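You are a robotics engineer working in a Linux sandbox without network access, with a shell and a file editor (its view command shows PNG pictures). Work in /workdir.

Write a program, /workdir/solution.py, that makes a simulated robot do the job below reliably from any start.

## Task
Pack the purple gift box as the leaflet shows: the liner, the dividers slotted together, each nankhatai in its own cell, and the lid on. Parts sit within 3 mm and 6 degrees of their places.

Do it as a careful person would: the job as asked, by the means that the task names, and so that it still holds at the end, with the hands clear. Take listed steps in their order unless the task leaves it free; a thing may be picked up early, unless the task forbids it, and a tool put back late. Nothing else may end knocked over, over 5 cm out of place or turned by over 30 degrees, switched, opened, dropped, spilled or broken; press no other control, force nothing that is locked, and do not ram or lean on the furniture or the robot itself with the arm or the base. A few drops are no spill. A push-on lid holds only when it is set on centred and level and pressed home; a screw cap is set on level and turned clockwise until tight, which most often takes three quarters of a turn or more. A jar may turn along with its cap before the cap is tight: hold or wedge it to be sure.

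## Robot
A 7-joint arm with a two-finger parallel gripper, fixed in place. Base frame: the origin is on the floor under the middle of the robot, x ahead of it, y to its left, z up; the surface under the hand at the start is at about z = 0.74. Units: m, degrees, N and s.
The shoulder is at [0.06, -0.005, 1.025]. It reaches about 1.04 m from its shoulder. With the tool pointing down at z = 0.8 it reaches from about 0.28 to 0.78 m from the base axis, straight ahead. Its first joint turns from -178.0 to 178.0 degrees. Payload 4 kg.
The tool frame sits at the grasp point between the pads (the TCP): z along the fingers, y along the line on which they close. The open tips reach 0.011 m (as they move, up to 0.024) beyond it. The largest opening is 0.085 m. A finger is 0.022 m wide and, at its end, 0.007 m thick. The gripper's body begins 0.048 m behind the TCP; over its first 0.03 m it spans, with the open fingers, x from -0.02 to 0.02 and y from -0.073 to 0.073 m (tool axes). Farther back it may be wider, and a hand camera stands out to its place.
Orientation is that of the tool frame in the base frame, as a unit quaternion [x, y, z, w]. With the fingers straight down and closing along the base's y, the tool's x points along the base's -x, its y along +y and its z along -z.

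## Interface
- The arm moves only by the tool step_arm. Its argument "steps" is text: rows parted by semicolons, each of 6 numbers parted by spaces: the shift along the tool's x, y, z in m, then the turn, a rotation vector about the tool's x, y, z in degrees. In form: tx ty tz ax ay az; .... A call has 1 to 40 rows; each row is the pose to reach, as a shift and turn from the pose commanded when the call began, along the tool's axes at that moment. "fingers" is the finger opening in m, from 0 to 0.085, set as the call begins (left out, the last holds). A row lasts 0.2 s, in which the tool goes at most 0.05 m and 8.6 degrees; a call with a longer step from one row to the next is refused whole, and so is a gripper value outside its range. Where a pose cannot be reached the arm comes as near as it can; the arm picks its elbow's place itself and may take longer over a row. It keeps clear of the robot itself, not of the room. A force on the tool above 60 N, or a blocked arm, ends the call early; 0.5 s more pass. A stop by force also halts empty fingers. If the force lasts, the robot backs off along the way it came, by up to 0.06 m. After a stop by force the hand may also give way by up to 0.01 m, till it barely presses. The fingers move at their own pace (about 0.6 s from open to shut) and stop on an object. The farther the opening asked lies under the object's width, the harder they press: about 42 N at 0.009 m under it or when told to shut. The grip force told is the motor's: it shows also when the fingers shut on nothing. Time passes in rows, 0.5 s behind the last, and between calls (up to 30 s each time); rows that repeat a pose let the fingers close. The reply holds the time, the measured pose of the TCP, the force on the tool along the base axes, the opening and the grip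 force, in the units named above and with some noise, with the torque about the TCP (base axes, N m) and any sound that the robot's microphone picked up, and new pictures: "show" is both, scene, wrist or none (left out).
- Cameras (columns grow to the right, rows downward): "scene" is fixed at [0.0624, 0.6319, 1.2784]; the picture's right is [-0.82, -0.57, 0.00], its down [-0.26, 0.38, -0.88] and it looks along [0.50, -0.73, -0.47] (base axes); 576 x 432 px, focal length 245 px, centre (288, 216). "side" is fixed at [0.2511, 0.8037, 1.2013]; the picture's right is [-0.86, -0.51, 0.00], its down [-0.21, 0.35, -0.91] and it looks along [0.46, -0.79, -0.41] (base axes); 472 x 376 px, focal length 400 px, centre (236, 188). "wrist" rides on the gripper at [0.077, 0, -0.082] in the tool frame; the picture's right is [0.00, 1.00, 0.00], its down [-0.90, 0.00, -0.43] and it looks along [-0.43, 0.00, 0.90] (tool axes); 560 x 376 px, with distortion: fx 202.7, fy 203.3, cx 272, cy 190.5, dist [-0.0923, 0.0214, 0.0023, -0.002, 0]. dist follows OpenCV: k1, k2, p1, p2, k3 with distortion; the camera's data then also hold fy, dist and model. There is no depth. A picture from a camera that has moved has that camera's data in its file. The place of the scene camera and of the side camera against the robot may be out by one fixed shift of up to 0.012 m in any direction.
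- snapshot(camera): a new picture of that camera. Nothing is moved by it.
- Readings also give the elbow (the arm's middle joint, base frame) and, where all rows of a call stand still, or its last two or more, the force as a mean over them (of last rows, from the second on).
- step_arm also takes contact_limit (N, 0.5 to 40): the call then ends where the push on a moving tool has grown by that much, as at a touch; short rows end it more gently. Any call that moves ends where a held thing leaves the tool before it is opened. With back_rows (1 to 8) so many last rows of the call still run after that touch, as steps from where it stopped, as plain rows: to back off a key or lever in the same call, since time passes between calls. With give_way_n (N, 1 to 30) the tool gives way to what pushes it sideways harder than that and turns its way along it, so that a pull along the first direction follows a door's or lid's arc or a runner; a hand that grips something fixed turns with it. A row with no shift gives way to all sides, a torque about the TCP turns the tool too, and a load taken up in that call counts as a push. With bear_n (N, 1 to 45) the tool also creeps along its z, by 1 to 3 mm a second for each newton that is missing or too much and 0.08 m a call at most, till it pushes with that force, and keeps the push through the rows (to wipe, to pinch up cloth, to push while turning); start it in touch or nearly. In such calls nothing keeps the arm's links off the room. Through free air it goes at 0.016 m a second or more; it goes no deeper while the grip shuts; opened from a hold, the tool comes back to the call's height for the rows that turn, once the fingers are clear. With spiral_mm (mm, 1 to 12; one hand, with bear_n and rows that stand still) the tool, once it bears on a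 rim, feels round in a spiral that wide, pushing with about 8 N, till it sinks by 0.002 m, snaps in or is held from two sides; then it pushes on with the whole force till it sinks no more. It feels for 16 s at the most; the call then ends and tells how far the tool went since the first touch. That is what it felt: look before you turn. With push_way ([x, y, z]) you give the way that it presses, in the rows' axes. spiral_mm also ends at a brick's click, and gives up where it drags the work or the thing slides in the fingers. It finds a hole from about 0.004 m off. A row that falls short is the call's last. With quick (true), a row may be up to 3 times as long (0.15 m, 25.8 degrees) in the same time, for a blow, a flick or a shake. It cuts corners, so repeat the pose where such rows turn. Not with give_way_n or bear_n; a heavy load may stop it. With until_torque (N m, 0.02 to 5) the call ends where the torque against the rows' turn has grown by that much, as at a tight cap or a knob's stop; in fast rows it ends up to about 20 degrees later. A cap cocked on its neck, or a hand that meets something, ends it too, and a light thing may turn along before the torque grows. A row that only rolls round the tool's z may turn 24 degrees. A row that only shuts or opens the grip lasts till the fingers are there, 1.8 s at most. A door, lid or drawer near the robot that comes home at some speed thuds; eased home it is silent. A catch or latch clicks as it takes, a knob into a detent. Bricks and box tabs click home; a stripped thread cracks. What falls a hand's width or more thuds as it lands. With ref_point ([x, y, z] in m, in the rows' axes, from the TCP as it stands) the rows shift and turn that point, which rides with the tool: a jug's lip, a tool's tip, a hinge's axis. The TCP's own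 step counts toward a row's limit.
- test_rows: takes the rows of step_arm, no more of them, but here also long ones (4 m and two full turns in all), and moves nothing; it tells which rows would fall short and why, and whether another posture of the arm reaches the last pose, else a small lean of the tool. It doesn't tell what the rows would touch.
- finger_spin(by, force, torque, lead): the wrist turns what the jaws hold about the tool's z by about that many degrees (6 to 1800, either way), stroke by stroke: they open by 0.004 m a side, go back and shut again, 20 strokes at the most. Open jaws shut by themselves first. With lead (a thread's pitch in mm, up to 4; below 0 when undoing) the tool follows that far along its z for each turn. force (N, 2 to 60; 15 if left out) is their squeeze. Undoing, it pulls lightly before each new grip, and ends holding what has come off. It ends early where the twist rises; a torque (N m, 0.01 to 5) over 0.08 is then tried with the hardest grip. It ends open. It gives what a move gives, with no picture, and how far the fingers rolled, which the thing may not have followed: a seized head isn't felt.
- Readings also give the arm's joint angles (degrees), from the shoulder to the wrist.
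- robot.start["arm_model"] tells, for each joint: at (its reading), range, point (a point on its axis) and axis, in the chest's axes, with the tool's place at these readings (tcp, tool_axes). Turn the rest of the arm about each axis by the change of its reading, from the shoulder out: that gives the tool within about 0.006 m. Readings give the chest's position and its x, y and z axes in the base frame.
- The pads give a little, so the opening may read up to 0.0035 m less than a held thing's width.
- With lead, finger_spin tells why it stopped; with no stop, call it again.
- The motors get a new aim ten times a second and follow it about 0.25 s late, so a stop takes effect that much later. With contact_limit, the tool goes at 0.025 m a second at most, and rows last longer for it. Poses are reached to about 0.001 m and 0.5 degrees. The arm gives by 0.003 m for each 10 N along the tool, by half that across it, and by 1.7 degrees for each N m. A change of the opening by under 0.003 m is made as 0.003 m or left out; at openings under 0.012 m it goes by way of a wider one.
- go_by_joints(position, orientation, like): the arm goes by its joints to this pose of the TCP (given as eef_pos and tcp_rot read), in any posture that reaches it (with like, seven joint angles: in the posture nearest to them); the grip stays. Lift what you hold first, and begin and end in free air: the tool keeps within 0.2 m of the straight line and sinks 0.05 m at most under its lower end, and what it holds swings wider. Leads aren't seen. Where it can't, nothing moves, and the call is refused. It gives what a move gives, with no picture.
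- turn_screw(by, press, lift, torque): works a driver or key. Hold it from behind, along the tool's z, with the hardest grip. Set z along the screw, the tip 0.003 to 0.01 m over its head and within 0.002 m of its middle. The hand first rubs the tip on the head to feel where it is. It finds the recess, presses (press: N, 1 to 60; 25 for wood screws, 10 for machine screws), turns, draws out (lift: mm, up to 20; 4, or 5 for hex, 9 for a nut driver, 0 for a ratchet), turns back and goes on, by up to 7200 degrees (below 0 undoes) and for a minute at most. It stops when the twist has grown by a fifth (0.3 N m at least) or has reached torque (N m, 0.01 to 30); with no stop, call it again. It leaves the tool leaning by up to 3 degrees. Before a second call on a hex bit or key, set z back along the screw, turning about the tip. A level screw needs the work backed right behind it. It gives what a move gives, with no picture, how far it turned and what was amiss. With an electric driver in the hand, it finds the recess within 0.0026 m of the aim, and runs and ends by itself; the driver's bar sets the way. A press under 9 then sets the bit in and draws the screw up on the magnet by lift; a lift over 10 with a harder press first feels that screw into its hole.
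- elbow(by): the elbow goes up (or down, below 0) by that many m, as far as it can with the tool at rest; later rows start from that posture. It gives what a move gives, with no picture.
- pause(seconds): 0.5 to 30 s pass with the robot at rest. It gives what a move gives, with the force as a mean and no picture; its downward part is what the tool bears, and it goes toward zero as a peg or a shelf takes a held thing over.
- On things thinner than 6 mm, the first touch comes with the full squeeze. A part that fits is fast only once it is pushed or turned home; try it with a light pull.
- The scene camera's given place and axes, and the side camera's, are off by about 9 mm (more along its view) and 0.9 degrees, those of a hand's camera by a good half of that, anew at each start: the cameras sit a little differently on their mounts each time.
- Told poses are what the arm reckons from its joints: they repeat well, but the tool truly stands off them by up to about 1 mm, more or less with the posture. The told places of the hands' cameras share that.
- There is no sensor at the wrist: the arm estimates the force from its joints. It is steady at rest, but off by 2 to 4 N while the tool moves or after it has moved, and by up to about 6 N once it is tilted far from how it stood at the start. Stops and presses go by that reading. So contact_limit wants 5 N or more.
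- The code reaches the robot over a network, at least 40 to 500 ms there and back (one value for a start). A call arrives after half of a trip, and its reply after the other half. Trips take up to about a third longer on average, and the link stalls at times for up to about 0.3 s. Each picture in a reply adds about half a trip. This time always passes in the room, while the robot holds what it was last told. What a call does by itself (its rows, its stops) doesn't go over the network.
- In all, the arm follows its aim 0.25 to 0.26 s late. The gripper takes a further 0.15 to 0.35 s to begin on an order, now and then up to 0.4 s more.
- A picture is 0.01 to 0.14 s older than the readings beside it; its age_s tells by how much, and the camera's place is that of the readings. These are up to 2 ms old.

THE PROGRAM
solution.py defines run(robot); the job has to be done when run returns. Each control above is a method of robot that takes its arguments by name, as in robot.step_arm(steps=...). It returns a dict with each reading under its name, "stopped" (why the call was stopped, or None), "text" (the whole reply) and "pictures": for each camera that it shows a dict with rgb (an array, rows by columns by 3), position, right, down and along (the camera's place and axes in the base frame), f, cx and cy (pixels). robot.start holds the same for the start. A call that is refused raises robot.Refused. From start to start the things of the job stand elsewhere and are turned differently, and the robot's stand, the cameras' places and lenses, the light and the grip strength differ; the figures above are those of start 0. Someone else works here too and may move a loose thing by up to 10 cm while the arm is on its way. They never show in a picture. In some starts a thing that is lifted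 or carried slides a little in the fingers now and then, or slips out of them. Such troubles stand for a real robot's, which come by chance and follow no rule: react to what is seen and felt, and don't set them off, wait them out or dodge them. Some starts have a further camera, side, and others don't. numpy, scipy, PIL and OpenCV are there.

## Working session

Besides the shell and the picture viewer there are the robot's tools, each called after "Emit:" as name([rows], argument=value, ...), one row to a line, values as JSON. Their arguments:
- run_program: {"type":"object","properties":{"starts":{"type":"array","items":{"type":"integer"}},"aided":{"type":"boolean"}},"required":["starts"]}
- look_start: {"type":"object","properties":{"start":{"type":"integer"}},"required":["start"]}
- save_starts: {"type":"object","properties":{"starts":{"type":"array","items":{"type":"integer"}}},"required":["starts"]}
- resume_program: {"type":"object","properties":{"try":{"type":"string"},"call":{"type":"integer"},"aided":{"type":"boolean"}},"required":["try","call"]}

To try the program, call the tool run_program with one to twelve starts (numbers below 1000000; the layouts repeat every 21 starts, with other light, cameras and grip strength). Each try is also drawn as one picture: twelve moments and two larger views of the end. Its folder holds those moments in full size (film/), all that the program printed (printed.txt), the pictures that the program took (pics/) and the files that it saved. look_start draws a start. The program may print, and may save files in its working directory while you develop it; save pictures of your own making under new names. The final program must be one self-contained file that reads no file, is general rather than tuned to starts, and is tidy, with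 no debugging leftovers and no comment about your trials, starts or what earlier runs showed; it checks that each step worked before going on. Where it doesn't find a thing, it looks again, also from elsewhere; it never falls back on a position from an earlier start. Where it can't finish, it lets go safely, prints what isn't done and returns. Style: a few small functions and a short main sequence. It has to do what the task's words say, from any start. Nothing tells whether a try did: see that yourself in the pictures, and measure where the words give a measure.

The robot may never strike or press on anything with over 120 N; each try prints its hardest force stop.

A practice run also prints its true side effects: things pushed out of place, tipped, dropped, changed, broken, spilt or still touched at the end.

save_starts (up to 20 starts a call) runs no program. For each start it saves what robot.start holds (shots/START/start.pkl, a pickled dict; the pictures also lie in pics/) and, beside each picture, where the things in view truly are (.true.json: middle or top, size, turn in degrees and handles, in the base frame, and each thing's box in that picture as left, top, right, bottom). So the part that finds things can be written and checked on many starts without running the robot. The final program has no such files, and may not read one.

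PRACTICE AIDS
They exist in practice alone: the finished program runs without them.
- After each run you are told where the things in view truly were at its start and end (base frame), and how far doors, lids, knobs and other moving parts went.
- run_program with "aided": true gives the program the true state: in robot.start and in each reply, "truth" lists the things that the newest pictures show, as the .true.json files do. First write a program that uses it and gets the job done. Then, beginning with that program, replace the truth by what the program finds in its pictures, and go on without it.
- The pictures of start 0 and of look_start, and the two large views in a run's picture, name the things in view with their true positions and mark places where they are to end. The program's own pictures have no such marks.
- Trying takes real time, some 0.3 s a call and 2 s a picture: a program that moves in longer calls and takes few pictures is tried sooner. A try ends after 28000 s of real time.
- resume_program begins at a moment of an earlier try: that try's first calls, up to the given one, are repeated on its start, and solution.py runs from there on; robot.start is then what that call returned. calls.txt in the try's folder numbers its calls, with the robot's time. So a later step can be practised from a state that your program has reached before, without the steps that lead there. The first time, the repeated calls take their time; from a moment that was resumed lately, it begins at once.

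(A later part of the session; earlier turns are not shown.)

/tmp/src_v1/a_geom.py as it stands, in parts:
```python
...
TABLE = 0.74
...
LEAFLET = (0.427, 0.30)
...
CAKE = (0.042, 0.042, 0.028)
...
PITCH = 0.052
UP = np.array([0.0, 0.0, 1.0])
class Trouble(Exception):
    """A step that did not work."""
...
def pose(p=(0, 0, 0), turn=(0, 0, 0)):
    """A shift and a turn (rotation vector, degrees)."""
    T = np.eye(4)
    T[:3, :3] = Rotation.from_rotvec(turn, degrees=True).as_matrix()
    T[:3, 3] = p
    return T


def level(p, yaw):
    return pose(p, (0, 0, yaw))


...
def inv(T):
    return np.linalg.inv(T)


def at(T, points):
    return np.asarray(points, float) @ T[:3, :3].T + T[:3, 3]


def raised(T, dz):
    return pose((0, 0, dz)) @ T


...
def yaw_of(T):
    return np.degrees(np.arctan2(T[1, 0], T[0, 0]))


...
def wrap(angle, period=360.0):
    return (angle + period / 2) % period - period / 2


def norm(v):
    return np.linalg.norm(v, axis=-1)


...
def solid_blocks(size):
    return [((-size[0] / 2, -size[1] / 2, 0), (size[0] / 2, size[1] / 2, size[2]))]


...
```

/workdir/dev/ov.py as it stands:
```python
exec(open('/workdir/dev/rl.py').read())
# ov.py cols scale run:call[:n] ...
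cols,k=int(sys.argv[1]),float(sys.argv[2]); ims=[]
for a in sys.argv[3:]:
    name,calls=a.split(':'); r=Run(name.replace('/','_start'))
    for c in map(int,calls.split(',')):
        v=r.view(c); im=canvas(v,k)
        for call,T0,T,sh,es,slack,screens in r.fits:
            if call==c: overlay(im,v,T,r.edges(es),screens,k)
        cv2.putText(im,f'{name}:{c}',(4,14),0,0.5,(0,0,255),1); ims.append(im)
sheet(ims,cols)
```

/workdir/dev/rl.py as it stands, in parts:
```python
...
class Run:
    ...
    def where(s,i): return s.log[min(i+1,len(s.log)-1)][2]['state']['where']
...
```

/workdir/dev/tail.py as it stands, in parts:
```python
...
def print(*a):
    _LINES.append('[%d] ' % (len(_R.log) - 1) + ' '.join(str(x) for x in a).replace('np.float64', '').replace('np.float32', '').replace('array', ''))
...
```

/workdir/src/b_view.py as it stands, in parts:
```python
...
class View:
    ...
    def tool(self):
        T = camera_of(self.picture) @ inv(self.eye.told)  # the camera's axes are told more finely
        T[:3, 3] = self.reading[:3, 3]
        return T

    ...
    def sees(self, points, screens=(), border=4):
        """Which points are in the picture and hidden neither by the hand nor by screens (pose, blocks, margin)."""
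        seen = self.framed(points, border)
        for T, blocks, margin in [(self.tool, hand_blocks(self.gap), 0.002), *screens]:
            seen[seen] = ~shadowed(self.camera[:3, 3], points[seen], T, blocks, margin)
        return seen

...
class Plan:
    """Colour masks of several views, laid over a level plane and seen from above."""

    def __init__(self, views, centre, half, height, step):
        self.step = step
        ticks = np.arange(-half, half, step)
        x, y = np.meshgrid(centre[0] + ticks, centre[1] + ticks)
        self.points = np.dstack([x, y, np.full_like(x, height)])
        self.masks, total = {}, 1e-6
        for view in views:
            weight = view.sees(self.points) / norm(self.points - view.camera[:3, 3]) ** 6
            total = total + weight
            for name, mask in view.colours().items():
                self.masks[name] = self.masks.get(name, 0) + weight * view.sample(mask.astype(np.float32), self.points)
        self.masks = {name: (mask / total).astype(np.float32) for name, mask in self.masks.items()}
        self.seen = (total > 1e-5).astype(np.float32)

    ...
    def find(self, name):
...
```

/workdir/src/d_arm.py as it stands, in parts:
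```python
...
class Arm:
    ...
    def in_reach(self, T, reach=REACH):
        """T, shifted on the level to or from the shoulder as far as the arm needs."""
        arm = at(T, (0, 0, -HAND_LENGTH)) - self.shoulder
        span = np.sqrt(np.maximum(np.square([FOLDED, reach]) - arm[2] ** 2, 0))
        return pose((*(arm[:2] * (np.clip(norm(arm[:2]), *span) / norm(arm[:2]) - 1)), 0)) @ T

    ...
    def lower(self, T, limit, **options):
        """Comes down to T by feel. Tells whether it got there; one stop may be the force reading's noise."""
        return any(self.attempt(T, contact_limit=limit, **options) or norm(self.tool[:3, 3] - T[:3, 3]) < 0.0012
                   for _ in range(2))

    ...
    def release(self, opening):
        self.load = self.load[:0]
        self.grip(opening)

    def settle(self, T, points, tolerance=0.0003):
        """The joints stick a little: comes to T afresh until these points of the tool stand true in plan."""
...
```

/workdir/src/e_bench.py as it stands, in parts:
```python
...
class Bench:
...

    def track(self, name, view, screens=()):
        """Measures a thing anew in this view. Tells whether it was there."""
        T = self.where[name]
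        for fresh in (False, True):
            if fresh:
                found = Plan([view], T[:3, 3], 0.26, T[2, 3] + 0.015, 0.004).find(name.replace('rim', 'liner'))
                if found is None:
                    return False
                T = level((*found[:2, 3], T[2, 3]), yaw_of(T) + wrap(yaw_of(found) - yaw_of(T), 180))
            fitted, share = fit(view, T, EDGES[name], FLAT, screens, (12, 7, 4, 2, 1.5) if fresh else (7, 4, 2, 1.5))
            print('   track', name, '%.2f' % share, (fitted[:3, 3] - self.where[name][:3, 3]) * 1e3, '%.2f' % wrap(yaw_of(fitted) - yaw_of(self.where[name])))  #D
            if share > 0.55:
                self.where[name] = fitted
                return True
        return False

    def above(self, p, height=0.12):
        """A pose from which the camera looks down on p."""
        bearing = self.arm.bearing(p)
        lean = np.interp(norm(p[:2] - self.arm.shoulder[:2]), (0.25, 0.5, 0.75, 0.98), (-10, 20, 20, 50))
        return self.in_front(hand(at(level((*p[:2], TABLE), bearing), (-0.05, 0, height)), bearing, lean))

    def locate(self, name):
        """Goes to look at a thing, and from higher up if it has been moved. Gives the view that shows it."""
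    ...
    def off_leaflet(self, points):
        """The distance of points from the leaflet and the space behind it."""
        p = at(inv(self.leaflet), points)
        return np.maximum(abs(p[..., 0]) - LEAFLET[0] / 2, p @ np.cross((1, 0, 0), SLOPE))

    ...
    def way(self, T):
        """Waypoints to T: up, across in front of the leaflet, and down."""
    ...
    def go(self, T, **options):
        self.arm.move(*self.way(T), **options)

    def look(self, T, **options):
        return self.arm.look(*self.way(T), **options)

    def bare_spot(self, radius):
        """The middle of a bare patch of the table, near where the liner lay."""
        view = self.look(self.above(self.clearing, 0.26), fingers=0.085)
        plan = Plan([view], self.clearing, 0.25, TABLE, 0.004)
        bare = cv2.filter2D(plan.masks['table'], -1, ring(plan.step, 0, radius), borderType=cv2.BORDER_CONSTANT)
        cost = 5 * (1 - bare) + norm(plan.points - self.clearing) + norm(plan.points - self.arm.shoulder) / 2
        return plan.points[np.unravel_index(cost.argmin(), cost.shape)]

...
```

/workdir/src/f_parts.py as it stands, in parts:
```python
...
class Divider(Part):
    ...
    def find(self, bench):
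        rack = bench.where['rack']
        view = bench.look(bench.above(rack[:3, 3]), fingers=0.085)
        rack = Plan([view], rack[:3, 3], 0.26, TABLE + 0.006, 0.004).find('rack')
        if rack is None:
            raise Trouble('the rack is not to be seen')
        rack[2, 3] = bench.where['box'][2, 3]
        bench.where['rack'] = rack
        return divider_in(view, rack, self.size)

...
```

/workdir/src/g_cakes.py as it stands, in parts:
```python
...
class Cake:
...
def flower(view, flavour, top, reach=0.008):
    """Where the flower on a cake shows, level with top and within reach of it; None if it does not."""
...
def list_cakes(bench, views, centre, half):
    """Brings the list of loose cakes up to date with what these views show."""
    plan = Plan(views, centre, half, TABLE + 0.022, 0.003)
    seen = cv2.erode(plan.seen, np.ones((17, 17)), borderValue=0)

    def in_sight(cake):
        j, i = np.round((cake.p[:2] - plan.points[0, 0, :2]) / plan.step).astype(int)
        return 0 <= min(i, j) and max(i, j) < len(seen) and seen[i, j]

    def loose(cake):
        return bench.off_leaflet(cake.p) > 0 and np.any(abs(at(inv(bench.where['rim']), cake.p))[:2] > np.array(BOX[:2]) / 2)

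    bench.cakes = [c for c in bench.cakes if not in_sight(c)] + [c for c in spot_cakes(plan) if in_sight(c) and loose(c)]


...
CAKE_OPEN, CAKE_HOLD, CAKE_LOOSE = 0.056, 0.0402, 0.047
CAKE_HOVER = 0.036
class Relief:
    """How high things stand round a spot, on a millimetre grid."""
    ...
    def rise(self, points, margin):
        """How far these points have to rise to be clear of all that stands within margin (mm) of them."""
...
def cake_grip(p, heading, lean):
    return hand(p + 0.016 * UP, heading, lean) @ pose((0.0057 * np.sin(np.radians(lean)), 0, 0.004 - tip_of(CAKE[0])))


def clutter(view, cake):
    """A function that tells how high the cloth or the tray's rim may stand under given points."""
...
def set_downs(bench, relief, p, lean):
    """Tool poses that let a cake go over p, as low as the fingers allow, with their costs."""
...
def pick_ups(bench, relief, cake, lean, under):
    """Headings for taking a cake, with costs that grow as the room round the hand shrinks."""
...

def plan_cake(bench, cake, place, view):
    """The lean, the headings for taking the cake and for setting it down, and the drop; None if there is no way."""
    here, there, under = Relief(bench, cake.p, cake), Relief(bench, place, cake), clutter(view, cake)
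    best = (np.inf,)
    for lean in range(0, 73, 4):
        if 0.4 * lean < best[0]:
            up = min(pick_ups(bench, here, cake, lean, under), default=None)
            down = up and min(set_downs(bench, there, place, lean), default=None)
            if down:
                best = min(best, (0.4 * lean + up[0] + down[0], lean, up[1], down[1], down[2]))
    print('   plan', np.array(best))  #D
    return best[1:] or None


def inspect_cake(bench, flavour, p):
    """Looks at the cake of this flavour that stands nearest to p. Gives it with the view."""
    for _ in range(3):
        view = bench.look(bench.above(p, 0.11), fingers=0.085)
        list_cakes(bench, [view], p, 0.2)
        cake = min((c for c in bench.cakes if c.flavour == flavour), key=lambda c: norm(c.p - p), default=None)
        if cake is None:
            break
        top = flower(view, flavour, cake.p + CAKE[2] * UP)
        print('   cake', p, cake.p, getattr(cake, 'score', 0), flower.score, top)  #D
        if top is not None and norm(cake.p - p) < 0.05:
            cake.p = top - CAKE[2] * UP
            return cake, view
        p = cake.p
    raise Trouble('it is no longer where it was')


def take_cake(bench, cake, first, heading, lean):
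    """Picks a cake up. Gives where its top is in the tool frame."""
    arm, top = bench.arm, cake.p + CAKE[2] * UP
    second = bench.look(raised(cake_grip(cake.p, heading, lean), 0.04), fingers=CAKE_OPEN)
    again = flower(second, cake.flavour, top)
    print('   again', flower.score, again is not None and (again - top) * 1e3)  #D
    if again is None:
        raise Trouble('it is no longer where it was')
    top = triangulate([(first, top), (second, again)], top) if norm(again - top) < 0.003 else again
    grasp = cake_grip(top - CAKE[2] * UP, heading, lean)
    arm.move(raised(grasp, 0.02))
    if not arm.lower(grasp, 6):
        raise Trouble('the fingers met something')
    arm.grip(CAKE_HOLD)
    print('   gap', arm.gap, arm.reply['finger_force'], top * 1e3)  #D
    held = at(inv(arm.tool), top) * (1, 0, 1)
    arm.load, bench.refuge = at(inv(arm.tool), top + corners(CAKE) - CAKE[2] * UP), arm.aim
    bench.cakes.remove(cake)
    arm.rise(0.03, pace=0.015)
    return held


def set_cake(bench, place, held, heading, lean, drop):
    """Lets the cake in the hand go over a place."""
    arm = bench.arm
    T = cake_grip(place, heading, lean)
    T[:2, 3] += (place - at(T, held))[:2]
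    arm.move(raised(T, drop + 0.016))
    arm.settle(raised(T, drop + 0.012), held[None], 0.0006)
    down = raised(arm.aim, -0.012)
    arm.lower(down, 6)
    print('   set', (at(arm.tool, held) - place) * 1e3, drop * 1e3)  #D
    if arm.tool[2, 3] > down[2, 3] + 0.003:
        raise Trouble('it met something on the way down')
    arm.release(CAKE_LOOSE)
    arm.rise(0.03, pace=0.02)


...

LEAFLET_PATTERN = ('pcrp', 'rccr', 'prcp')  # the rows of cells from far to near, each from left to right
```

```bash
cd /workdir && sed -n '/^\[14[3-9]\]/,/^\[17[3-9]\]/p' runs/019_start63/notes.txt | cut -c1-170; grep '^\[2[23]' runs/019_start63/notes.txt | cut -c1-170; OMP_NUM_THREADS=1 python3 dev/ov.py 2 1.2 019/63:164,230 019/77:75,78
```

```text
[143]    track rim 1.00 [ 0.303 -0.062 -0.   ] -0.00
[143]    landed 0.86954856 [-0.211  0.518 28.   ]
[143] == pistachio nankhatai in row 3, column 4
[144]    cake [0.975 0.364 0.74 ] [0.976 0.365 0.74 ] ((0.99999994), (1.0)) 0.8340647 [0.98  0.366 0.768]
[144]    plan [inf]
[146]    cake [0.885 0.313 0.74 ] [0.889 0.314 0.74 ] ((0.99999994), (1.0)) 0.92255026 [0.889 0.313 0.768]
[146]    plan [ 13.231  32.     13.009 334.362   0.   ]
[147]    again 0.9343987 [0. 0. 0.]
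[150]    gap 0.041 3.0 [888.5  312.75 768.  ]
[154]    settle 0 [[0.36, 0.3]]
[155]    set [ 0.255 -0.092 27.765] 0.0
[158]    cake [0.98  0.366 0.74 ] [0.975 0.364 0.74 ] ((0.99999994), (1.0)) 0.8505251 [0.98  0.366 0.768]
[158]    plan [ 36.999  60.     21.998 409.362   0.011]
[159]    again 0.8967721 [-0.25  0.    0.  ]
[162]    gap 0.0407 1.5 [979.602 366.169 768.616]
[164]    in hand 0.89058393 [-0.281  0.49  -0.493] 0.041 1.9
[164]    track rim 0.00 [0. 0. 0.] 0.00
[164]    find liner 0.00
[164] TROUBLE pistachio nankhatai in row 3, column 4: the box has been moved
[168]    settle 1 [[-0.31, -0.3], [-0.51, -0.3], [-0.31, -0.1], [-0.51, -0.1]]
[172]    track rim 1.00 [-0.197 -0.18  -0.   ] -0.02
[172]    landed 0.29893693 False
[172] NOT DONE
[177]    cake [0.974 0.365 0.74 ] [0.975 0.366 0.74 ] ((0.99999994), (1.0)) 0.8484803 [0.98  0.367 0.768]
[22]   down [-0.6, -0.2, 0.3] [[0.09, 0.16, 4.62], [0.04, 0.22, 4.64]]
[221]    in hand 0.90459496 [-0.108  0.516 -0.186] 0.0407 1.5
[221]    track rim 0.00 [0. 0. 0.] 0.00
[221]    find liner 0.00
[221] TROUBLE pistachio nankhatai in row 3, column 4: the box has been moved
[225]    settle 1 [[-0.21, -0.29], [-0.15, -0.29], [-0.21, -0.35], [-0.15, -0.35]]
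[229]    track rim 1.00 [-0.219  0.143 -0.   ] 0.01
[229]    landed 0.30347362 False
[229] NOT DONE
[230] TROUBLE pistachio nankhatai in row 3, column 4: it is no longer where it was
[234]    track rim 1.00 [ 0.125 -0.045  0.   ] -0.00
[234]    landed 0.3221688 False
[234] NOT DONE
[234] Stopped, as the pistachio nankhatai in row 3, column 4 did not work. Not done: pistachio nankhatai in row 3, column 4; rose nankhatai in row 1, column 3; rose nankh
[236] END
```

View /workdir/v/a.png

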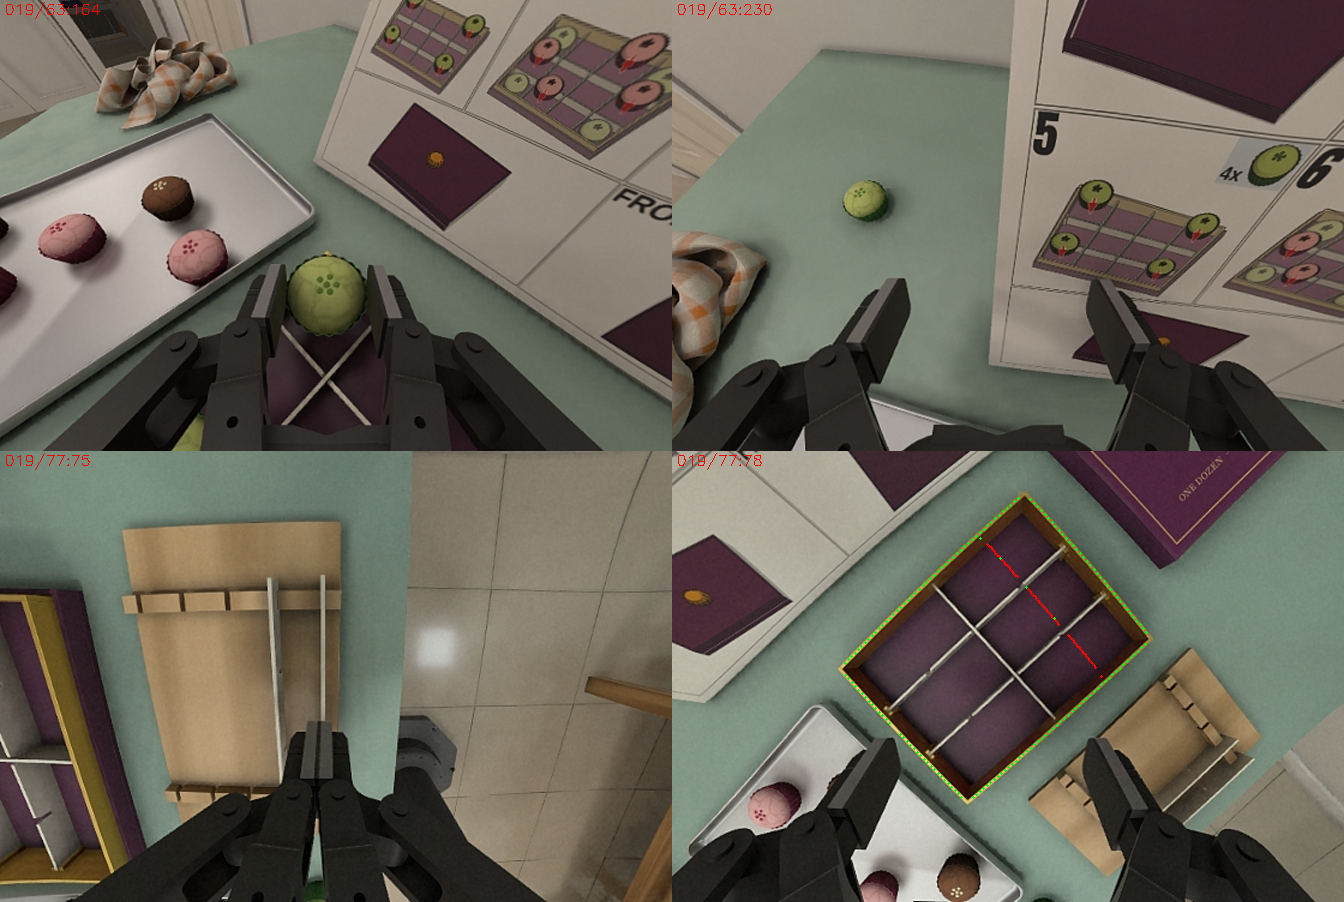

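```bash
cd /workdir && cat > dev/ed.py <<'EOF'
def sub(f, a, b, n=1):
    f='/workdir/src/'+f
    s=open(f).read(); assert s.count(a)>=1,(f,a); open(f,'w').write(s.replace(a,b) if n==0 else s.replace(a,b,n))
def cut(f, a, b, new):
    """replaces from marker a up to (not including) marker b"""
    f='/workdir/src/'+f
    s=open(f).read(); i=s.index(a); j=s.index(b,i+1) if b else len(s); open(f,'w').write(s[:i]+new+s[j:])
EOF
python3 - <<'EOF'
exec(open('/workdir/dev/ed.py').read())
sub('b_view.py','def __init__(self, views, centre, half, height, step):','def __init__(self, views, centre, half, height, step, screens=()):')
sub('b_view.py','weight = view.sees(self.points) /','weight = view.sees(self.points, screens) /')
sub('e_bench.py','''    def track(self,''','''    def plan(self, views, centre, half, height, step=0.004):
        """A plan that leaves out what is printed on the leaflet."""
        face = self.leaflet @ pose(turn=(60, 0, 0)) @ pose((0, LEAFLET[1] / 2, -0.002))
        return Plan(views, centre, half, height, step, [(face, solid_blocks((*LEAFLET, 0.002)), 0.001)])

    def track(self,''')
sub('e_bench.py',"found = Plan([view], T[:3, 3], 0.26, T[2, 3] + 0.015, 0.004).find(","found = self.plan([view], T[:3, 3], 0.26, T[2, 3] + 0.015).find(")
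sub('e_bench.py',"plan = Plan([view], self.clearing, 0.25, TABLE, 0.004)","plan = self.plan([view], self.clearing, 0.25, TABLE)")
sub('f_parts.py',"Plan([view], rack[:3, 3], 0.26, TABLE + 0.006, 0.004)","bench.plan([view], rack[:3, 3], 0.26, TABLE + 0.006)")
sub('g_cakes.py',"plan = Plan(views, centre, half, TABLE + 0.022, 0.003)","plan = bench.plan(views, centre, half, TABLE + 0.022, 0.003)")
sub('g_cakes.py',"return bench.off_leaflet(cake.p) > 0 and np.any(","return np.any(")
sub('g_cakes.py',"    bench.cakes.remove(cake)\n","")
cut('g_cakes.py','def plan_cake','def take_cake','''def plan_cake(bench, cake, place, view):
    """The lean, and the headings for taking the cake and for setting it down; None if there is no way."""
    here, there, under = Relief(bench, cake.p, cake), Relief(bench, place, cake), clutter(view, cake)
    best = (np.inf,)
    for lean in range(0, 73, 4):
        if 0.4 * lean < best[0]:
            up = min(pick_ups(bench, here, cake, lean, under), default=None)
            down = up and min(set_downs(bench, there, place, lean), default=None)
            if down:
                best = min(best, (0.4 * lean + up[0] + down[0], lean, up[1], down[1]))
    print('   plan', np.array(best))  #D
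    return best[1:] or None


def find_cake(bench, flavour, near):
    """Looks closely at the loose cake of this flavour that is nearest to a point. Gives it with the view."""
    overviews, view, looked_at = bench.overviews(), None, np.full(3, np.inf)
    for _ in range(10):
        cake = min((c for c in bench.cakes if c.flavour == flavour), key=lambda c: norm(c.p - near), default=None)
        if cake is None:
            if not (views := next(overviews, None)):
                break
            list_cakes(bench, views, (0.6, 0.15), 0.7)
        elif norm(cake.p - looked_at) > 0.04:
            looked_at, view = cake.p, bench.look(bench.above(cake.p, 0.11), fingers=0.085)
            list_cakes(bench, [view], cake.p, 0.2)
            near = near if any(c.flavour == flavour and norm(c.p - cake.p) < 0.04 for c in bench.cakes) else cake.p  #D
        elif (top := flower(view, flavour, cake.p + CAKE[2] * UP)) is not None:
            print('   cake', looked_at, cake.p, getattr(cake, 'score', 0), flower.score, top)  #D
            cake.p = top - CAKE[2] * UP
            return cake, view
        else:
            print('   NOTE no flower', cake.p, flower.score)  #D
            bench.cakes.remove(cake)
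    raise Trouble(f'no {flavour} nankhatai is to be seen')


''')
sub('g_cakes.py',"            near = near if any(c.flavour == flavour and norm(c.p - cake.p) < 0.04 for c in bench.cakes) else cake.p  #D\n","            if not any(c.flavour == flavour and norm(c.p - cake.p) < 0.015 for c in bench.cakes): print('   NOTE gone from', cake.p)  #D\n")
cut('g_cakes.py','def set_cake',"LEAFLET_PATTERN",'''def set_cake(bench, cake, place, held, lean):
    """Lets the cake in the hand go over a place."""
    arm = bench.arm
    options = [(cost + 0.1 * abs(wrap(heading - yaw_of(arm.aim))), heading, drop)
               for cost, heading, drop in set_downs(bench, Relief(bench, place, cake), place, lean)]
    if not options:
        raise Trouble('its place is out of reach')
    _, heading, drop = min(options)
    T = cake_grip(place, heading, lean)
    T[:2, 3] += (place - at(T, held))[:2]
    bench.go(raised(T, drop + 0.016))
    arm.settle(raised(T, drop + 0.012), held[None], 0.0006)
    down = raised(arm.aim, -0.012)
    arm.lower(down, 6)
    print('   set', (at(arm.tool, held) - place) * 1e3, drop * 1e3)  #D
    if arm.tool[2, 3] > down[2, 3] + 0.003:
        raise Trouble('it met something on the way down')
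    arm.release(CAKE_LOOSE)
    bench.cakes.remove(cake)
    arm.rise(0.03, pace=0.02)


def make_room(bench, cake):
    """Moves the loose cake nearest to this one out of the way."""
    other = min((c for c in bench.cakes if c is not cake), key=lambda c: norm(c.p - cake.p), default=None)
    if other is None or norm(other.p - cake.p) > 0.2:
        raise Trouble('the hand cannot get at it')
    place = bench.bare_spot(0.06)
    other, view = find_cake(bench, other.flavour, other.p)
    if not (plan := plan_cake(bench, other, place, view)):
        raise Trouble('the hand cannot get at it')
    lean, heading, _ = plan
    set_cake(bench, other, place, take_cake(bench, other, view, heading, lean), lean)
    bench.cakes.append(Cake(other.flavour, place))


class Filling:
    """A cell and the flavour that belongs in it."""

    def __init__(self, flavour, row, column):
        self.name = f'{flavour} nankhatai in row {row + 1}, column {column + 1}'
        self.flavour, self.cell = flavour, np.array(((column - 1.5) * PITCH, (1 - row) * PITCH, 0))

    def place(self, bench):
        return at(bench.where['rim'], self.cell)

    def do(self, bench):
        cake, view = find_cake(bench, self.flavour, bench.arm.shoulder)
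        while not (plan := plan_cake(bench, cake, self.place(bench), view)):
            make_room(bench, cake)
            cake, view = find_cake(bench, cake.flavour, cake.p)
        lean, heading, final = plan
        held = take_cake(bench, cake, view, heading, lean)
        for back in (0, 0.13):
            hover = raised(cake_grip(self.place(bench), final, lean), CAKE_HOVER) @ pose((0, 0, -back))
            view = bench.look(bench.arm.in_reach(hover))
            top = flower(view, self.flavour, at(view.tool, held))
            print('   in hand', flower.score, top is not None and (at(inv(view.tool), top) - held) * 1e3, bench.arm.gap, bench.arm.reply['finger_force'])  #D
            if top is None:
                raise Trouble('it does not sit in the fingers as it should')
            if bench.track('rim', view, [(level(top - CAKE[2] * UP, 0), solid_blocks(CAKE), 0.002)]):
                return set_cake(bench, cake, self.place(bench), held, lean)
        raise Trouble('the box is not to be seen')

    def done(self, bench):
        view = bench.locate('rim')
        top = flower(view, self.flavour, self.place(bench) + CAKE[2] * UP)
        print('   landed', flower.score, top is not None and (at(inv(bench.where['rim']), top) - self.cell) * 1e3)  #D
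        if top is not None:
            bench.packed.append(self)
        return top is not None


''')
EOF
dev/build.sh
```

```text
(no output)
```

Emit:
run_program(starts=[84,85,86,87,88,89,90,91,92,93], aided=true)

```text
start 84: the program ran to its end; ended at 159 s after 82 calls; force stops 0; side effects: none; picture: runs/020_start84/film.png
truly, at the start (base frame, m): gift box middle [0.728, -0.001, 0.748], turned -85.0 degrees; gold liner middle [0.55, -0.29, 0.752], turned -87.0 degrees; long divider middle [0.608, -0.007, 0.755], turned -90.0 degrees; long divider middle [0.582, -0.007, 0.755], turned -90.0 degrees; short divider middle [0.556, -0.007, 0.755], turned -90.0 degrees; short divider middle [0.53, -0.006, 0.755], turned -90.0 degrees; short divider middle [0.504, -0.006, 0.755], turned -90.0 degrees; pistachio nankhatai middle [0.98, 0.367, 0.754], turned 56.0 degrees; pistachio nankhatai middle [0.677, 0.327, 0.758], turned 120.0 degrees; pistachio nankhatai middle [0.761, 0.335, 0.758], turned -176.0 degrees; pistachio nankhatai middle [0.639, 0.432, 0.754], turned -171.0 degrees; rose nankhatai middle [0.584, 0.26, 0.758], turned -90.0 degrees; rose nankhatai middle [0.652, 0.26, 0.758], turned -90.0 degrees; rose nankhatai middle [0.728, 0.173, 0.758], turned -35.0 degrees; rose nankhatai middle [0.889, 0.313, 0.754], turned -59.0 degrees; cocoa nankhatai middle [0.58, 0.334, 0.758], turned 20.0 degrees
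truly, at the end (base frame, m): gift box middle [0.728, -0.001, 0.748], turned -85.0 degrees; gold liner middle [0.73, -0.001, 0.762], turned -85.0 degrees; long divider middle [0.608, -0.007, 0.755], turned -90.0 degrees; long divider middle [0.582, -0.007, 0.755], turned -90.0 degrees; short divider middle [0.556, -0.007, 0.755], turned -90.0 degrees; short divider middle [0.53, -0.006, 0.755], turned -90.0 degrees; short divider middle [0.504, -0.006, 0.755], turned -90.0 degrees; pistachio nankhatai middle [0.98, 0.367, 0.754], turned 56.0 degrees; pistachio nankhatai middle [0.677, 0.327, 0.758], turned 120.0 degrees; pistachio nankhatai middle [0.761, 0.335, 0.758], turned -176.0 degrees; pistachio nankhatai middle [0.639, 0.432, 0.754], turned -171.0 degrees; rose nankhatai middle [0.584, 0.26, 0.758], turned -90.0 degrees; rose nankhatai middle [0.652, 0.26, 0.758], turned -90.0 degrees; rose nankhatai middle [0.728, 0.173, 0.758], turned -35.0 degrees; rose nankhatai middle [0.889, 0.313, 0.754], turned -59.0 degrees; cocoa nankhatai middle [0.58, 0.334, 0.758], turned 20.0 degrees

start 85: the program ran to its end; ended at 17 s after 6 calls; force stops 0; side effects: none; picture: runs/020_start85/film.png
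truly, at the start (base frame, m): gift box middle [0.742, -0.01, 0.748], turned -81.0 degrees; gold liner middle [0.576, -0.283, 0.752], turned -89.0 degrees; long divider middle [0.606, 0.002, 0.755], turned -90.0 degrees; long divider middle [0.58, 0.002, 0.755], turned -90.0 degrees; short divider middle [0.554, 0.002, 0.755], turned -90.0 degrees; short divider middle [0.528, 0.002, 0.755], turned -90.0 degrees; short divider middle [0.502, 0.002, 0.755], turned -90.0 degrees; pistachio nankhatai middle [0.588, 0.302, 0.758], turned 26.0 degrees; pistachio nankhatai middle [0.652, 0.33, 0.758], turned -90.0 degrees; pistachio nankhatai middle [0.635, 0.454, 0.754], turned -15.0 degrees; pistachio nankhatai middle [0.783, 0.317, 0.758], turned 29.0 degrees; rose nankhatai middle [0.488, 0.28, 0.754], turned 90.0 degrees; rose nankhatai middle [0.652, 0.26, 0.758], turned -90.0 degrees; rose nankhatai middle [0.756, 0.245, 0.758], turned -3.0 degrees; rose nankhatai middle [0.562, 0.402, 0.754], turned 148.0 degrees; cocoa nankhatai middle [0.509, 0.189, 0.754], turned 163.0 degrees
truly, at the end (base frame, m): gift box middle [0.742, -0.01, 0.748], turned -81.0 degrees; gold liner middle [0.576, -0.283, 0.752], turned -89.0 degrees; long divider middle [0.606, 0.002, 0.755], turned -90.0 degrees; long divider middle [0.58, 0.002, 0.755], turned -90.0 degrees; short divider middle [0.554, 0.002, 0.755], turned -90.0 degrees; short divider middle [0.528, 0.002, 0.755], turned -90.0 degrees; short divider middle [0.502, 0.002, 0.755], turned -90.0 degrees; pistachio nankhatai middle [0.588, 0.302, 0.758], turned 26.0 degrees; pistachio nankhatai middle [0.652, 0.33, 0.758], turned -90.0 degrees; pistachio nankhatai middle [0.635, 0.454, 0.754], turned -15.0 degrees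; pistachio nankhatai middle [0.783, 0.317, 0.758], turned 29.0 degrees; rose nankhatai middle [0.488, 0.28, 0.754], turned 90.0 degrees; rose nankhatai middle [0.652, 0.26, 0.758], turned -90.0 degrees; rose nankhatai middle [0.756, 0.245, 0.758], turned -3.0 degrees; rose nankhatai middle [0.562, 0.402, 0.754], turned 148.0 degrees; cocoa nankhatai middle [0.509, 0.189, 0.754], turned 163.0 degrees

start 86: the program ran to its end; ended at 500 s after 268 calls; force stops 0; side effects: none; picture: runs/020_start86/film.png
truly, at the start (base frame, m): gift box middle [0.634, 0.21, 0.748], turned -47.0 degrees; gold liner middle [0.724, -0.12, 0.752], turned -41.0 degrees; long divider middle [0.517, 0.126, 0.755], turned -46.0 degrees; long divider middle [0.498, 0.108, 0.755], turned -46.0 degrees; short divider middle [0.479, 0.09, 0.755], turned -46.0 degrees; short divider middle [0.461, 0.072, 0.755], turned -46.0 degrees; short divider middle [0.442, 0.053, 0.755], turned -46.0 degrees; pistachio nankhatai middle [0.243, 0.466, 0.754], turned -84.0 degrees; pistachio nankhatai middle [0.499, 0.525, 0.754], turned -54.0 degrees; pistachio nankhatai middle [0.28, 0.311, 0.758], turned 81.0 degrees; pistachio nankhatai middle [0.546, 0.369, 0.758], turned -10.0 degrees; rose nankhatai middle [0.335, 0.279, 0.758], turned -45.0 degrees; rose nankhatai middle [0.383, 0.327, 0.758], turned -45.0 degrees; rose nankhatai middle [0.473, 0.415, 0.758], turned -170.0 degrees; rose nankhatai middle [0.356, 0.397, 0.758], turned 3.0 degrees; cocoa nankhatai middle [0.26, 0.21, 0.754], turned -155.0 degrees
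truly, at the end (base frame, m): gift box middle [0.634, 0.21, 0.748], turned -47.0 degrees; gold liner middle [0.725, -0.119, 0.752], turned -40.0 degrees; long divider middle [0.517, 0.126, 0.755], turned -46.0 degrees; long divider middle [0.498, 0.108, 0.755], turned -46.0 degrees; short divider middle [0.479, 0.09, 0.755], turned -46.0 degrees; short divider middle [0.461, 0.072, 0.755], turned -46.0 degrees; short divider middle [0.442, 0.053, 0.755], turned -46.0 degrees; pistachio nankhatai middle [0.243, 0.466, 0.754], turned -84.0 degrees; pistachio nankhatai middle [0.499, 0.525, 0.754], turned -54.0 degrees; pistachio nankhatai middle [0.28, 0.311, 0.758], turned 81.0 degrees; pistachio nankhatai middle [0.546, 0.369, 0.758], turned -10.0 degrees; rose nankhatai middle [0.335, 0.279, 0.758], turned -45.0 degrees; rose nankhatai middle [0.383, 0.327, 0.758], turned -45.0 degrees; rose nankhatai middle [0.473, 0.415, 0.758], turned -170.0 degrees; rose nankhatai middle [0.356, 0.397, 0.758], turned 3.0 degrees; cocoa nankhatai middle [0.26, 0.21, 0.754], turned -155.0 degrees

start 87: the program ran to its end; ended at 242 s after 140 calls; force stops 0; side effects: none; picture: runs/020_start87/film.png
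truly, at the start (base frame, m): gift box middle [0.745, -0.102, 0.748], turned -89.0 degrees; gold liner middle [0.579, -0.353, 0.752], turned -86.0 degrees; long divider middle [0.603, -0.113, 0.755], turned -92.0 degrees; long divider middle [0.577, -0.112, 0.755], turned -92.0 degrees; short divider middle [0.551, -0.112, 0.755], turned -92.0 degrees; short divider middle [0.525, -0.111, 0.755], turned -92.0 degrees; short divider middle [0.499, -0.11, 0.755], turned -92.0 degrees; pistachio nankhatai middle [0.492, 0.069, 0.754], turned -171.0 degrees; pistachio nankhatai middle [0.672, 0.222, 0.758], turned -177.0 degrees; pistachio nankhatai middle [0.58, 0.339, 0.754], turned -95.0 degrees; pistachio nankhatai middle [0.976, 0.25, 0.754], turned -68.0 degrees; rose nankhatai middle [0.674, 0.379, 0.754], turned -37.0 degrees; rose nankhatai middle [0.652, 0.16, 0.758], turned -90.0 degrees; rose nankhatai middle [0.72, 0.099, 0.758], turned -74.0 degrees; rose nankhatai middle [0.788, 0.16, 0.758], turned -90.0 degrees; cocoa nankhatai middle [0.501, 0.136, 0.754], turned 177.0 degrees
truly, at the end (base frame, m): gift box middle [0.749, -0.106, 0.748], turned -89.0 degrees; gold liner middle [0.583, -0.354, 0.752], turned -85.0 degrees; long divider middle [0.603, -0.113, 0.755], turned -92.0 degrees; long divider middle [0.578, -0.112, 0.76], turned -92.0 degrees; short divider middle [0.551, -0.112, 0.755], turned -92.0 degrees; short divider middle [0.525, -0.111, 0.755], turned -92.0 degrees; short divider middle [0.499, -0.11, 0.755], turned -92.0 degrees; pistachio nankhatai middle [0.492, 0.069, 0.754], turned -171.0 degrees; pistachio nankhatai middle [0.672, 0.222, 0.758], turned -177.0 degrees; pistachio nankhatai middle [0.58, 0.339, 0.754],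 turned -95.0 degrees; pistachio nankhatai middle [0.976, 0.25, 0.754], turned -68.0 degrees; rose nankhatai middle [0.674, 0.379, 0.754], turned -37.0 degrees; rose nankhatai middle [0.652, 0.16, 0.758], turned -90.0 degrees; rose nankhatai middle [0.72, 0.099, 0.758], turned -74.0 degrees; rose nankhatai middle [0.788, 0.16, 0.758], turned -90.0 degrees; cocoa nankhatai middle [0.501, 0.136, 0.754], turned 177.0 degrees

start 88: the program ran to its end; ended at 399 s after 173 calls; force stops 0; side effects: none; picture: runs/020_start88/film.png
truly, at the start (base frame, m): gift box middle [0.647, -0.092, 0.748], turned -95.0 degrees; gold liner middle [0.455, -0.398, 0.752], turned -88.0 degrees; long divider middle [0.502, -0.093, 0.755], turned -89.0 degrees; long divider middle [0.476, -0.093, 0.755], turned -89.0 degrees; short divider middle [0.45, -0.093, 0.755], turned -89.0 degrees; short divider middle [0.424, -0.094, 0.755], turned -89.0 degrees; short divider middle [0.398, -0.094, 0.755], turned -89.0 degrees; pistachio nankhatai middle [0.388, 0.09, 0.754], turned -96.0 degrees; pistachio nankhatai middle [0.491, 0.192, 0.758], turned -67.0 degrees; pistachio nankhatai middle [0.474, 0.292, 0.754], turned -31.0 degrees; pistachio nankhatai middle [0.675, 0.237, 0.758], turned -76.0 degrees; rose nankhatai middle [0.416, 0.194, 0.754], turned 169.0 degrees; rose nankhatai middle [0.552, 0.16, 0.758], turned -90.0 degrees; rose nankhatai middle [0.54, 0.36, 0.754], turned 99.0 degrees; rose nankhatai middle [0.877, 0.29, 0.754], turned -49.0 degrees; cocoa nankhatai middle [0.48, 0.11, 0.758], turned -4.0 degrees
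truly, at the end (base frame, m): gift box middle [0.648, -0.092, 0.748], turned -96.0 degrees; gold liner middle [0.648, -0.092, 0.756], turned -96.0 degrees; long divider middle [0.622, -0.089, 0.753], turned -96.0 degrees; long divider middle [0.674, -0.095, 0.753], turned -96.0 degrees; short divider middle [0.447, -0.095, 0.759], turned -90.0 degrees; short divider middle [0.421, -0.095, 0.759], turned -90.0 degrees; short divider middle [0.394, -0.094, 0.755], turned -90.0 degrees; pistachio nankhatai middle [0.388, 0.09, 0.754], turned -96.0 degrees; pistachio nankhatai middle [0.491, 0.192, 0.758], turned -67.0 degrees; pistachio nankhatai middle [0.474, 0.292, 0.754], turned -31.0 degrees; pistachio nankhatai middle [0.675, 0.237, 0.758], turned -76.0 degrees; rose nankhatai middle [0.416, 0.194, 0.754], turned 169.0 degrees; rose nankhatai middle [0.552, 0.16, 0.758], turned -90.0 degrees; rose nankhatai middle [0.54, 0.36, 0.754], turned 99.0 degrees; rose nankhatai middle [0.877, 0.29, 0.754], turned -49.0 degrees; cocoa nankhatai middle [0.48, 0.11, 0.758], turned -4.0 degrees

start 89: the program ran to its end; ended at 499 s after 308 calls; force stops 0; side effects: none; picture: runs/020_start89/film.png
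truly, at the start (base frame, m): gift box middle [0.702, -0.114, 0.748], turned -86.0 degrees; gold liner middle [0.507, -0.356, 0.752], turned -86.0 degrees; long divider middle [0.556, -0.098, 0.755], turned -90.0 degrees; long divider middle [0.53, -0.098, 0.755], turned -90.0 degrees; short divider middle [0.504, -0.098, 0.755], turned -90.0 degrees; short divider middle [0.478, -0.098, 0.755], turned -90.0 degrees; short divider middle [0.452, -0.098, 0.755], turned -90.0 degrees; pistachio nankhatai middle [0.434, 0.166, 0.754], turned -154.0 degrees; pistachio nankhatai middle [0.606, 0.072, 0.758], turned 66.0 degrees; pistachio nankhatai middle [0.644, 0.227, 0.758], turned -114.0 degrees; pistachio nankhatai middle [0.748, 0.108, 0.758], turned 71.0 degrees; rose nankhatai middle [0.917, 0.191, 0.754], turned -18.0 degrees; rose nankhatai middle [0.602, 0.16, 0.758], turned -90.0 degrees; rose nankhatai middle [0.53, 0.222, 0.758], turned 71.0 degrees; rose nankhatai middle [0.436, 0.08, 0.754], turned 88.0 degrees; cocoa nankhatai middle [0.534, 0.09, 0.758], turned -90.0 degrees
truly, at the end (base frame, m): gift box middle [0.703, -0.113, 0.748], turned -86.0 degrees; gold liner middle [0.513, -0.356, 0.752], turned -86.0 degrees; long divider middle [0.556, -0.098, 0.755], turned -90.0 degrees; long divider middle [0.53, -0.098, 0.755], turned -90.0 degrees; short divider middle [0.504, -0.098, 0.755], turned -90.0 degrees; short divider middle [0.478, -0.098, 0.755], turned -90.0 degrees; short divider middle [0.452, -0.098, 0.755], turned -90.0 degrees; pistachio nankhatai middle [0.434, 0.166, 0.754], turned -154.0 degrees; pistachio nankhatai middle [0.606, 0.072, 0.758], turned 66.0 degrees; pistachio nankhatai middle [0.644, 0.227, 0.758], turned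 -114.0 degrees; pistachio nankhatai middle [0.748, 0.108, 0.758], turned 71.0 degrees; rose nankhatai middle [0.917, 0.191, 0.754], turned -18.0 degrees; rose nankhatai middle [0.602, 0.16, 0.758], turned -90.0 degrees; rose nankhatai middle [0.53, 0.222, 0.758], turned 71.0 degrees; rose nankhatai middle [0.436, 0.08, 0.754], turned 88.0 degrees; cocoa nankhatai middle [0.534, 0.09, 0.758], turned -90.0 degrees

start 90: the program ran to its end; ended at 702 s after 310 calls; force stops 0; side effects: none; picture: runs/020_start90/film.png
truly, at the start (base frame, m): gift box middle [0.689, -0.064, 0.748], turned -100.0 degrees; gold liner middle [0.52, -0.328, 0.752], turned -82.0 degrees; long divider middle [0.554, -0.031, 0.755], turned -89.0 degrees; long divider middle [0.528, -0.032, 0.755], turned -89.0 degrees; short divider middle [0.502, -0.032, 0.755], turned -89.0 degrees; short divider middle [0.476, -0.033, 0.755], turned -89.0 degrees; short divider middle [0.45, -0.033, 0.755], turned -89.0 degrees; pistachio nankhatai middle [0.596, 0.42, 0.754], turned 90.0 degrees; pistachio nankhatai middle [0.43, 0.189, 0.754], turned -116.0 degrees; pistachio nankhatai middle [0.635, 0.275, 0.758], turned 71.0 degrees; pistachio nankhatai middle [0.926, 0.267, 0.754], turned 113.0 degrees; rose nankhatai middle [0.52, 0.172, 0.758], turned 6.0 degrees; rose nankhatai middle [0.602, 0.21, 0.758], turned -90.0 degrees; rose nankhatai middle [0.67, 0.21, 0.758], turned -90.0 degrees; rose nankhatai middle [0.456, 0.323, 0.754], turned -133.0 degrees; cocoa nankhatai middle [0.74, 0.251, 0.758], turned 12.0 degrees
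truly, at the end (base frame, m): gift box middle [0.69, -0.064, 0.748], turned -100.0 degrees; gold liner middle [0.689, -0.064, 0.756], turned -100.0 degrees; long divider middle [0.664, -0.06, 0.753], turned 80.0 degrees; long divider middle [0.715, -0.069, 0.753], turned 80.0 degrees; short divider middle [0.689, -0.065, 0.753], turned -10.0 degrees; short divider middle [0.699, -0.013, 0.753], turned -10.0 degrees; short divider middle [0.68, -0.116, 0.753], turned -10.0 degrees; pistachio nankhatai middle [0.727, -0.149, 0.758], turned 44.0 degrees; pistachio nankhatai middle [0.623, -0.132, 0.758], turned -157.0 degrees; pistachio nankhatai middle [0.652, 0.022, 0.758], turned 49.0 degrees; pistachio nankhatai middle [0.756, 0.004, 0.758], turned 169.0 degrees; rose nankhatai middle [0.643, -0.03, 0.758], turned -24.0 degrees; rose nankhatai middle [0.703, 0.013, 0.758], turned -121.0 degrees; rose nankhatai middle [0.735, -0.1, 0.758], turned -119.0 degrees; rose nankhatai middle [0.675, -0.141, 0.758], turned 178.0 degrees; cocoa nankhatai middle [0.746, -0.048, 0.758], turned -21.0 degrees

start 91: the program ran to its end; ended at 279 s after 152 calls; force stops 0; side effects: none; picture: runs/020_start91/film.png
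truly, at the start (base frame, m): gift box middle [0.632, -0.064, 0.748], turned -92.0 degrees; gold liner middle [0.483, -0.337, 0.752], turned -94.0 degrees; long divider middle [0.509, -0.068, 0.755], turned -87.0 degrees; long divider middle [0.483, -0.07, 0.755], turned -87.0 degrees; short divider middle [0.457, -0.071, 0.755], turned -87.0 degrees; short divider middle [0.431, -0.072, 0.755], turned -87.0 degrees; short divider middle [0.405, -0.074, 0.755], turned -87.0 degrees; pistachio nankhatai middle [0.545, 0.369, 0.754], turned -90.0 degrees; pistachio nankhatai middle [0.614, 0.28, 0.758], turned -179.0 degrees; pistachio nankhatai middle [0.892, 0.351, 0.754], turned -147.0 degrees; pistachio nankhatai middle [0.564, 0.466, 0.754], turned -132.0 degrees; rose nankhatai middle [0.389, 0.285, 0.754], turned -50.0 degrees; rose nankhatai middle [0.552, 0.21, 0.758], turned -90.0 degrees; rose nankhatai middle [0.49, 0.219, 0.758], turned 177.0 degrees; rose nankhatai middle [0.679, 0.234, 0.758], turned 28.0 degrees; cocoa nankhatai middle [0.494, 0.147, 0.758], turned -96.0 degrees
truly, at the end (base frame, m): gift box middle [0.632, -0.064, 0.748], turned -92.0 degrees; gold liner middle [0.523, -0.263, 0.773], turned -86.0 degrees; long divider middle [0.509, -0.068, 0.755], turned -87.0 degrees; long divider middle [0.482, -0.07, 0.755], turned -87.0 degrees; short divider middle [0.457, -0.071, 0.755], turned -87.0 degrees; short divider middle [0.431, -0.072, 0.755], turned -87.0 degrees; short divider middle [0.405, -0.074, 0.755], turned -87.0 degrees; pistachio nankhatai middle [0.545, 0.369, 0.754], turned -90.0 degrees; pistachio nankhatai middle [0.614, 0.28, 0.758], turned -179.0 degrees; pistachio nankhatai middle [0.892, 0.351, 0.754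], turned -147.0 degrees; pistachio nankhatai middle [0.564, 0.466, 0.754], turned -132.0 degrees; rose nankhatai middle [0.389, 0.285, 0.754], turned -50.0 degrees; rose nankhatai middle [0.552, 0.21, 0.758], turned -90.0 degrees; rose nankhatai middle [0.49, 0.219, 0.758], turned 177.0 degrees; rose nankhatai middle [0.679, 0.234, 0.758], turned 28.0 degrees; cocoa nankhatai middle [0.494, 0.147, 0.758], turned -96.0 degrees

start 92: the program ran to its end; ended at 602 s after 324 calls; force stops 0; side effects: none; picture: runs/020_start92/film.png
truly, at the start (base frame, m): gift box middle [0.69, -0.154, 0.748], turned -83.0 degrees; gold liner middle [0.512, -0.448, 0.752], turned -87.0 degrees; long divider middle [0.552, -0.144, 0.755], turned -87.0 degrees; long divider middle [0.526, -0.145, 0.755], turned -87.0 degrees; short divider middle [0.5, -0.147, 0.755], turned -87.0 degrees; short divider middle [0.475, -0.148, 0.755], turned -87.0 degrees; short divider middle [0.449, -0.15, 0.755], turned -87.0 degrees; pistachio nankhatai middle [0.534, 0.18, 0.758], turned -90.0 degrees; pistachio nankhatai middle [0.618, 0.322, 0.754], turned 177.0 degrees; pistachio nankhatai middle [0.555, 0.032, 0.758], turned -41.0 degrees; pistachio nankhatai middle [0.738, 0.18, 0.758], turned -90.0 degrees; rose nankhatai middle [0.448, 0.012, 0.754], turned -72.0 degrees; rose nankhatai middle [0.602, 0.11, 0.758], turned -90.0 degrees; rose nankhatai middle [0.908, 0.255, 0.754], turned 3.0 degrees; rose nankhatai middle [0.669, 0.186, 0.758], turned 51.0 degrees; cocoa nankhatai middle [0.54, 0.29, 0.754], turned -19.0 degrees
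truly, at the end (base frame, m): gift box middle [0.69, -0.154, 0.748], turned -83.0 degrees; gold liner middle [0.689, -0.153, 0.756], turned -83.0 degrees; long divider middle [0.663, -0.156, 0.753], turned -83.0 degrees; long divider middle [0.715, -0.15, 0.753], turned -83.0 degrees; short divider middle [0.683, -0.102, 0.753], turned 6.0 degrees; short divider middle [0.695, -0.205, 0.753], turned 7.0 degrees; short divider middle [0.689, -0.153, 0.753], turned 7.0 degrees; pistachio nankhatai middle [0.627, -0.082, 0.758], turned -118.0 degrees; pistachio nankhatai middle [0.749, -0.224, 0.758], turned 108.0 degrees; pistachio nankhatai middle [0.647, -0.237, 0.758], turned -66.0 degrees; pistachio nankhatai middle [0.731, -0.07, 0.758], turned -110.0 degrees; rose nankhatai middle [0.744, -0.172, 0.758], turned -67.0 degrees; rose nankhatai middle [0.634, -0.133, 0.758], turned -95.0 degrees; rose nankhatai middle [0.681, -0.077, 0.758], turned 40.0 degrees; rose nankhatai middle [0.698, -0.231, 0.758], turned -50.0 degrees; cocoa nankhatai middle [0.692, -0.179, 0.758], turned -95.0 degrees

start 93: the program ran to its end; ended at 654 s after 324 calls; force stops 0; side effects: none; picture: runs/020_start93/film.png
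truly, at the start (base frame, m): gift box middle [0.621, 0.487, 0.748], turned 3.0 degrees; gold liner middle [0.869, 0.324, 0.752], turned 5.0 degrees; long divider middle [0.612, 0.353, 0.755], turned -5.0 degrees; long divider middle [0.61, 0.327, 0.755], turned -5.0 degrees; short divider middle [0.608, 0.301, 0.755], turned -5.0 degrees; short divider middle [0.606, 0.275, 0.755], turned -5.0 degrees; short divider middle [0.604, 0.249, 0.755], turned -5.0 degrees; pistachio nankhatai middle [0.245, 0.252, 0.754], turned -133.0 degrees; pistachio nankhatai middle [0.229, 0.673, 0.754], turned 73.0 degrees; pistachio nankhatai middle [0.312, 0.269, 0.754], turned -179.0 degrees; pistachio nankhatai middle [0.063, 0.417, 0.754], turned -168.0 degrees; rose nankhatai middle [0.34, 0.334, 0.758], turned 0.0 degrees; rose nankhatai middle [0.34, 0.402, 0.758], turned 0.0 degrees; rose nankhatai middle [0.41, 0.475, 0.758], turned 136.0 degrees; rose nankhatai middle [0.186, 0.427, 0.754], turned 94.0 degrees; cocoa nankhatai middle [0.26, 0.495, 0.758], turned 70.0 degrees
truly, at the end (base frame, m): gift box middle [0.621, 0.488, 0.748], turned 3.0 degrees; gold liner middle [0.621, 0.488, 0.756], turned 3.0 degrees; long divider middle [0.619, 0.514, 0.753], turned 3.0 degrees; long divider middle [0.622, 0.462, 0.753], turned 3.0 degrees; short divider middle [0.62, 0.488, 0.753], turned 93.0 degrees; short divider middle [0.673, 0.49, 0.753], turned 93.0 degrees; short divider middle [0.568, 0.485, 0.753], turned 93.0 degrees; pistachio nankhatai middle [0.54, 0.535, 0.758], turned -142.0 degrees; pistachio nankhatai middle [0.546, 0.431, 0.758], turned 44.0 degrees; pistachio nankhatai middle [0.696, 0.544, 0.758], turned 127.0 degrees; pistachio nankhatai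 middle [0.701, 0.439, 0.758], turned 134.0 degrees; rose nankhatai middle [0.644, 0.542, 0.758], turned 11.0 degrees; rose nankhatai middle [0.699, 0.492, 0.758], turned -24.0 degrees; rose nankhatai middle [0.598, 0.435, 0.758], turned 174.0 degrees; rose nankhatai middle [0.543, 0.483, 0.758], turned 38.0 degrees; cocoa nankhatai middle [0.648, 0.489, 0.758], turned 50.0 degrees
```

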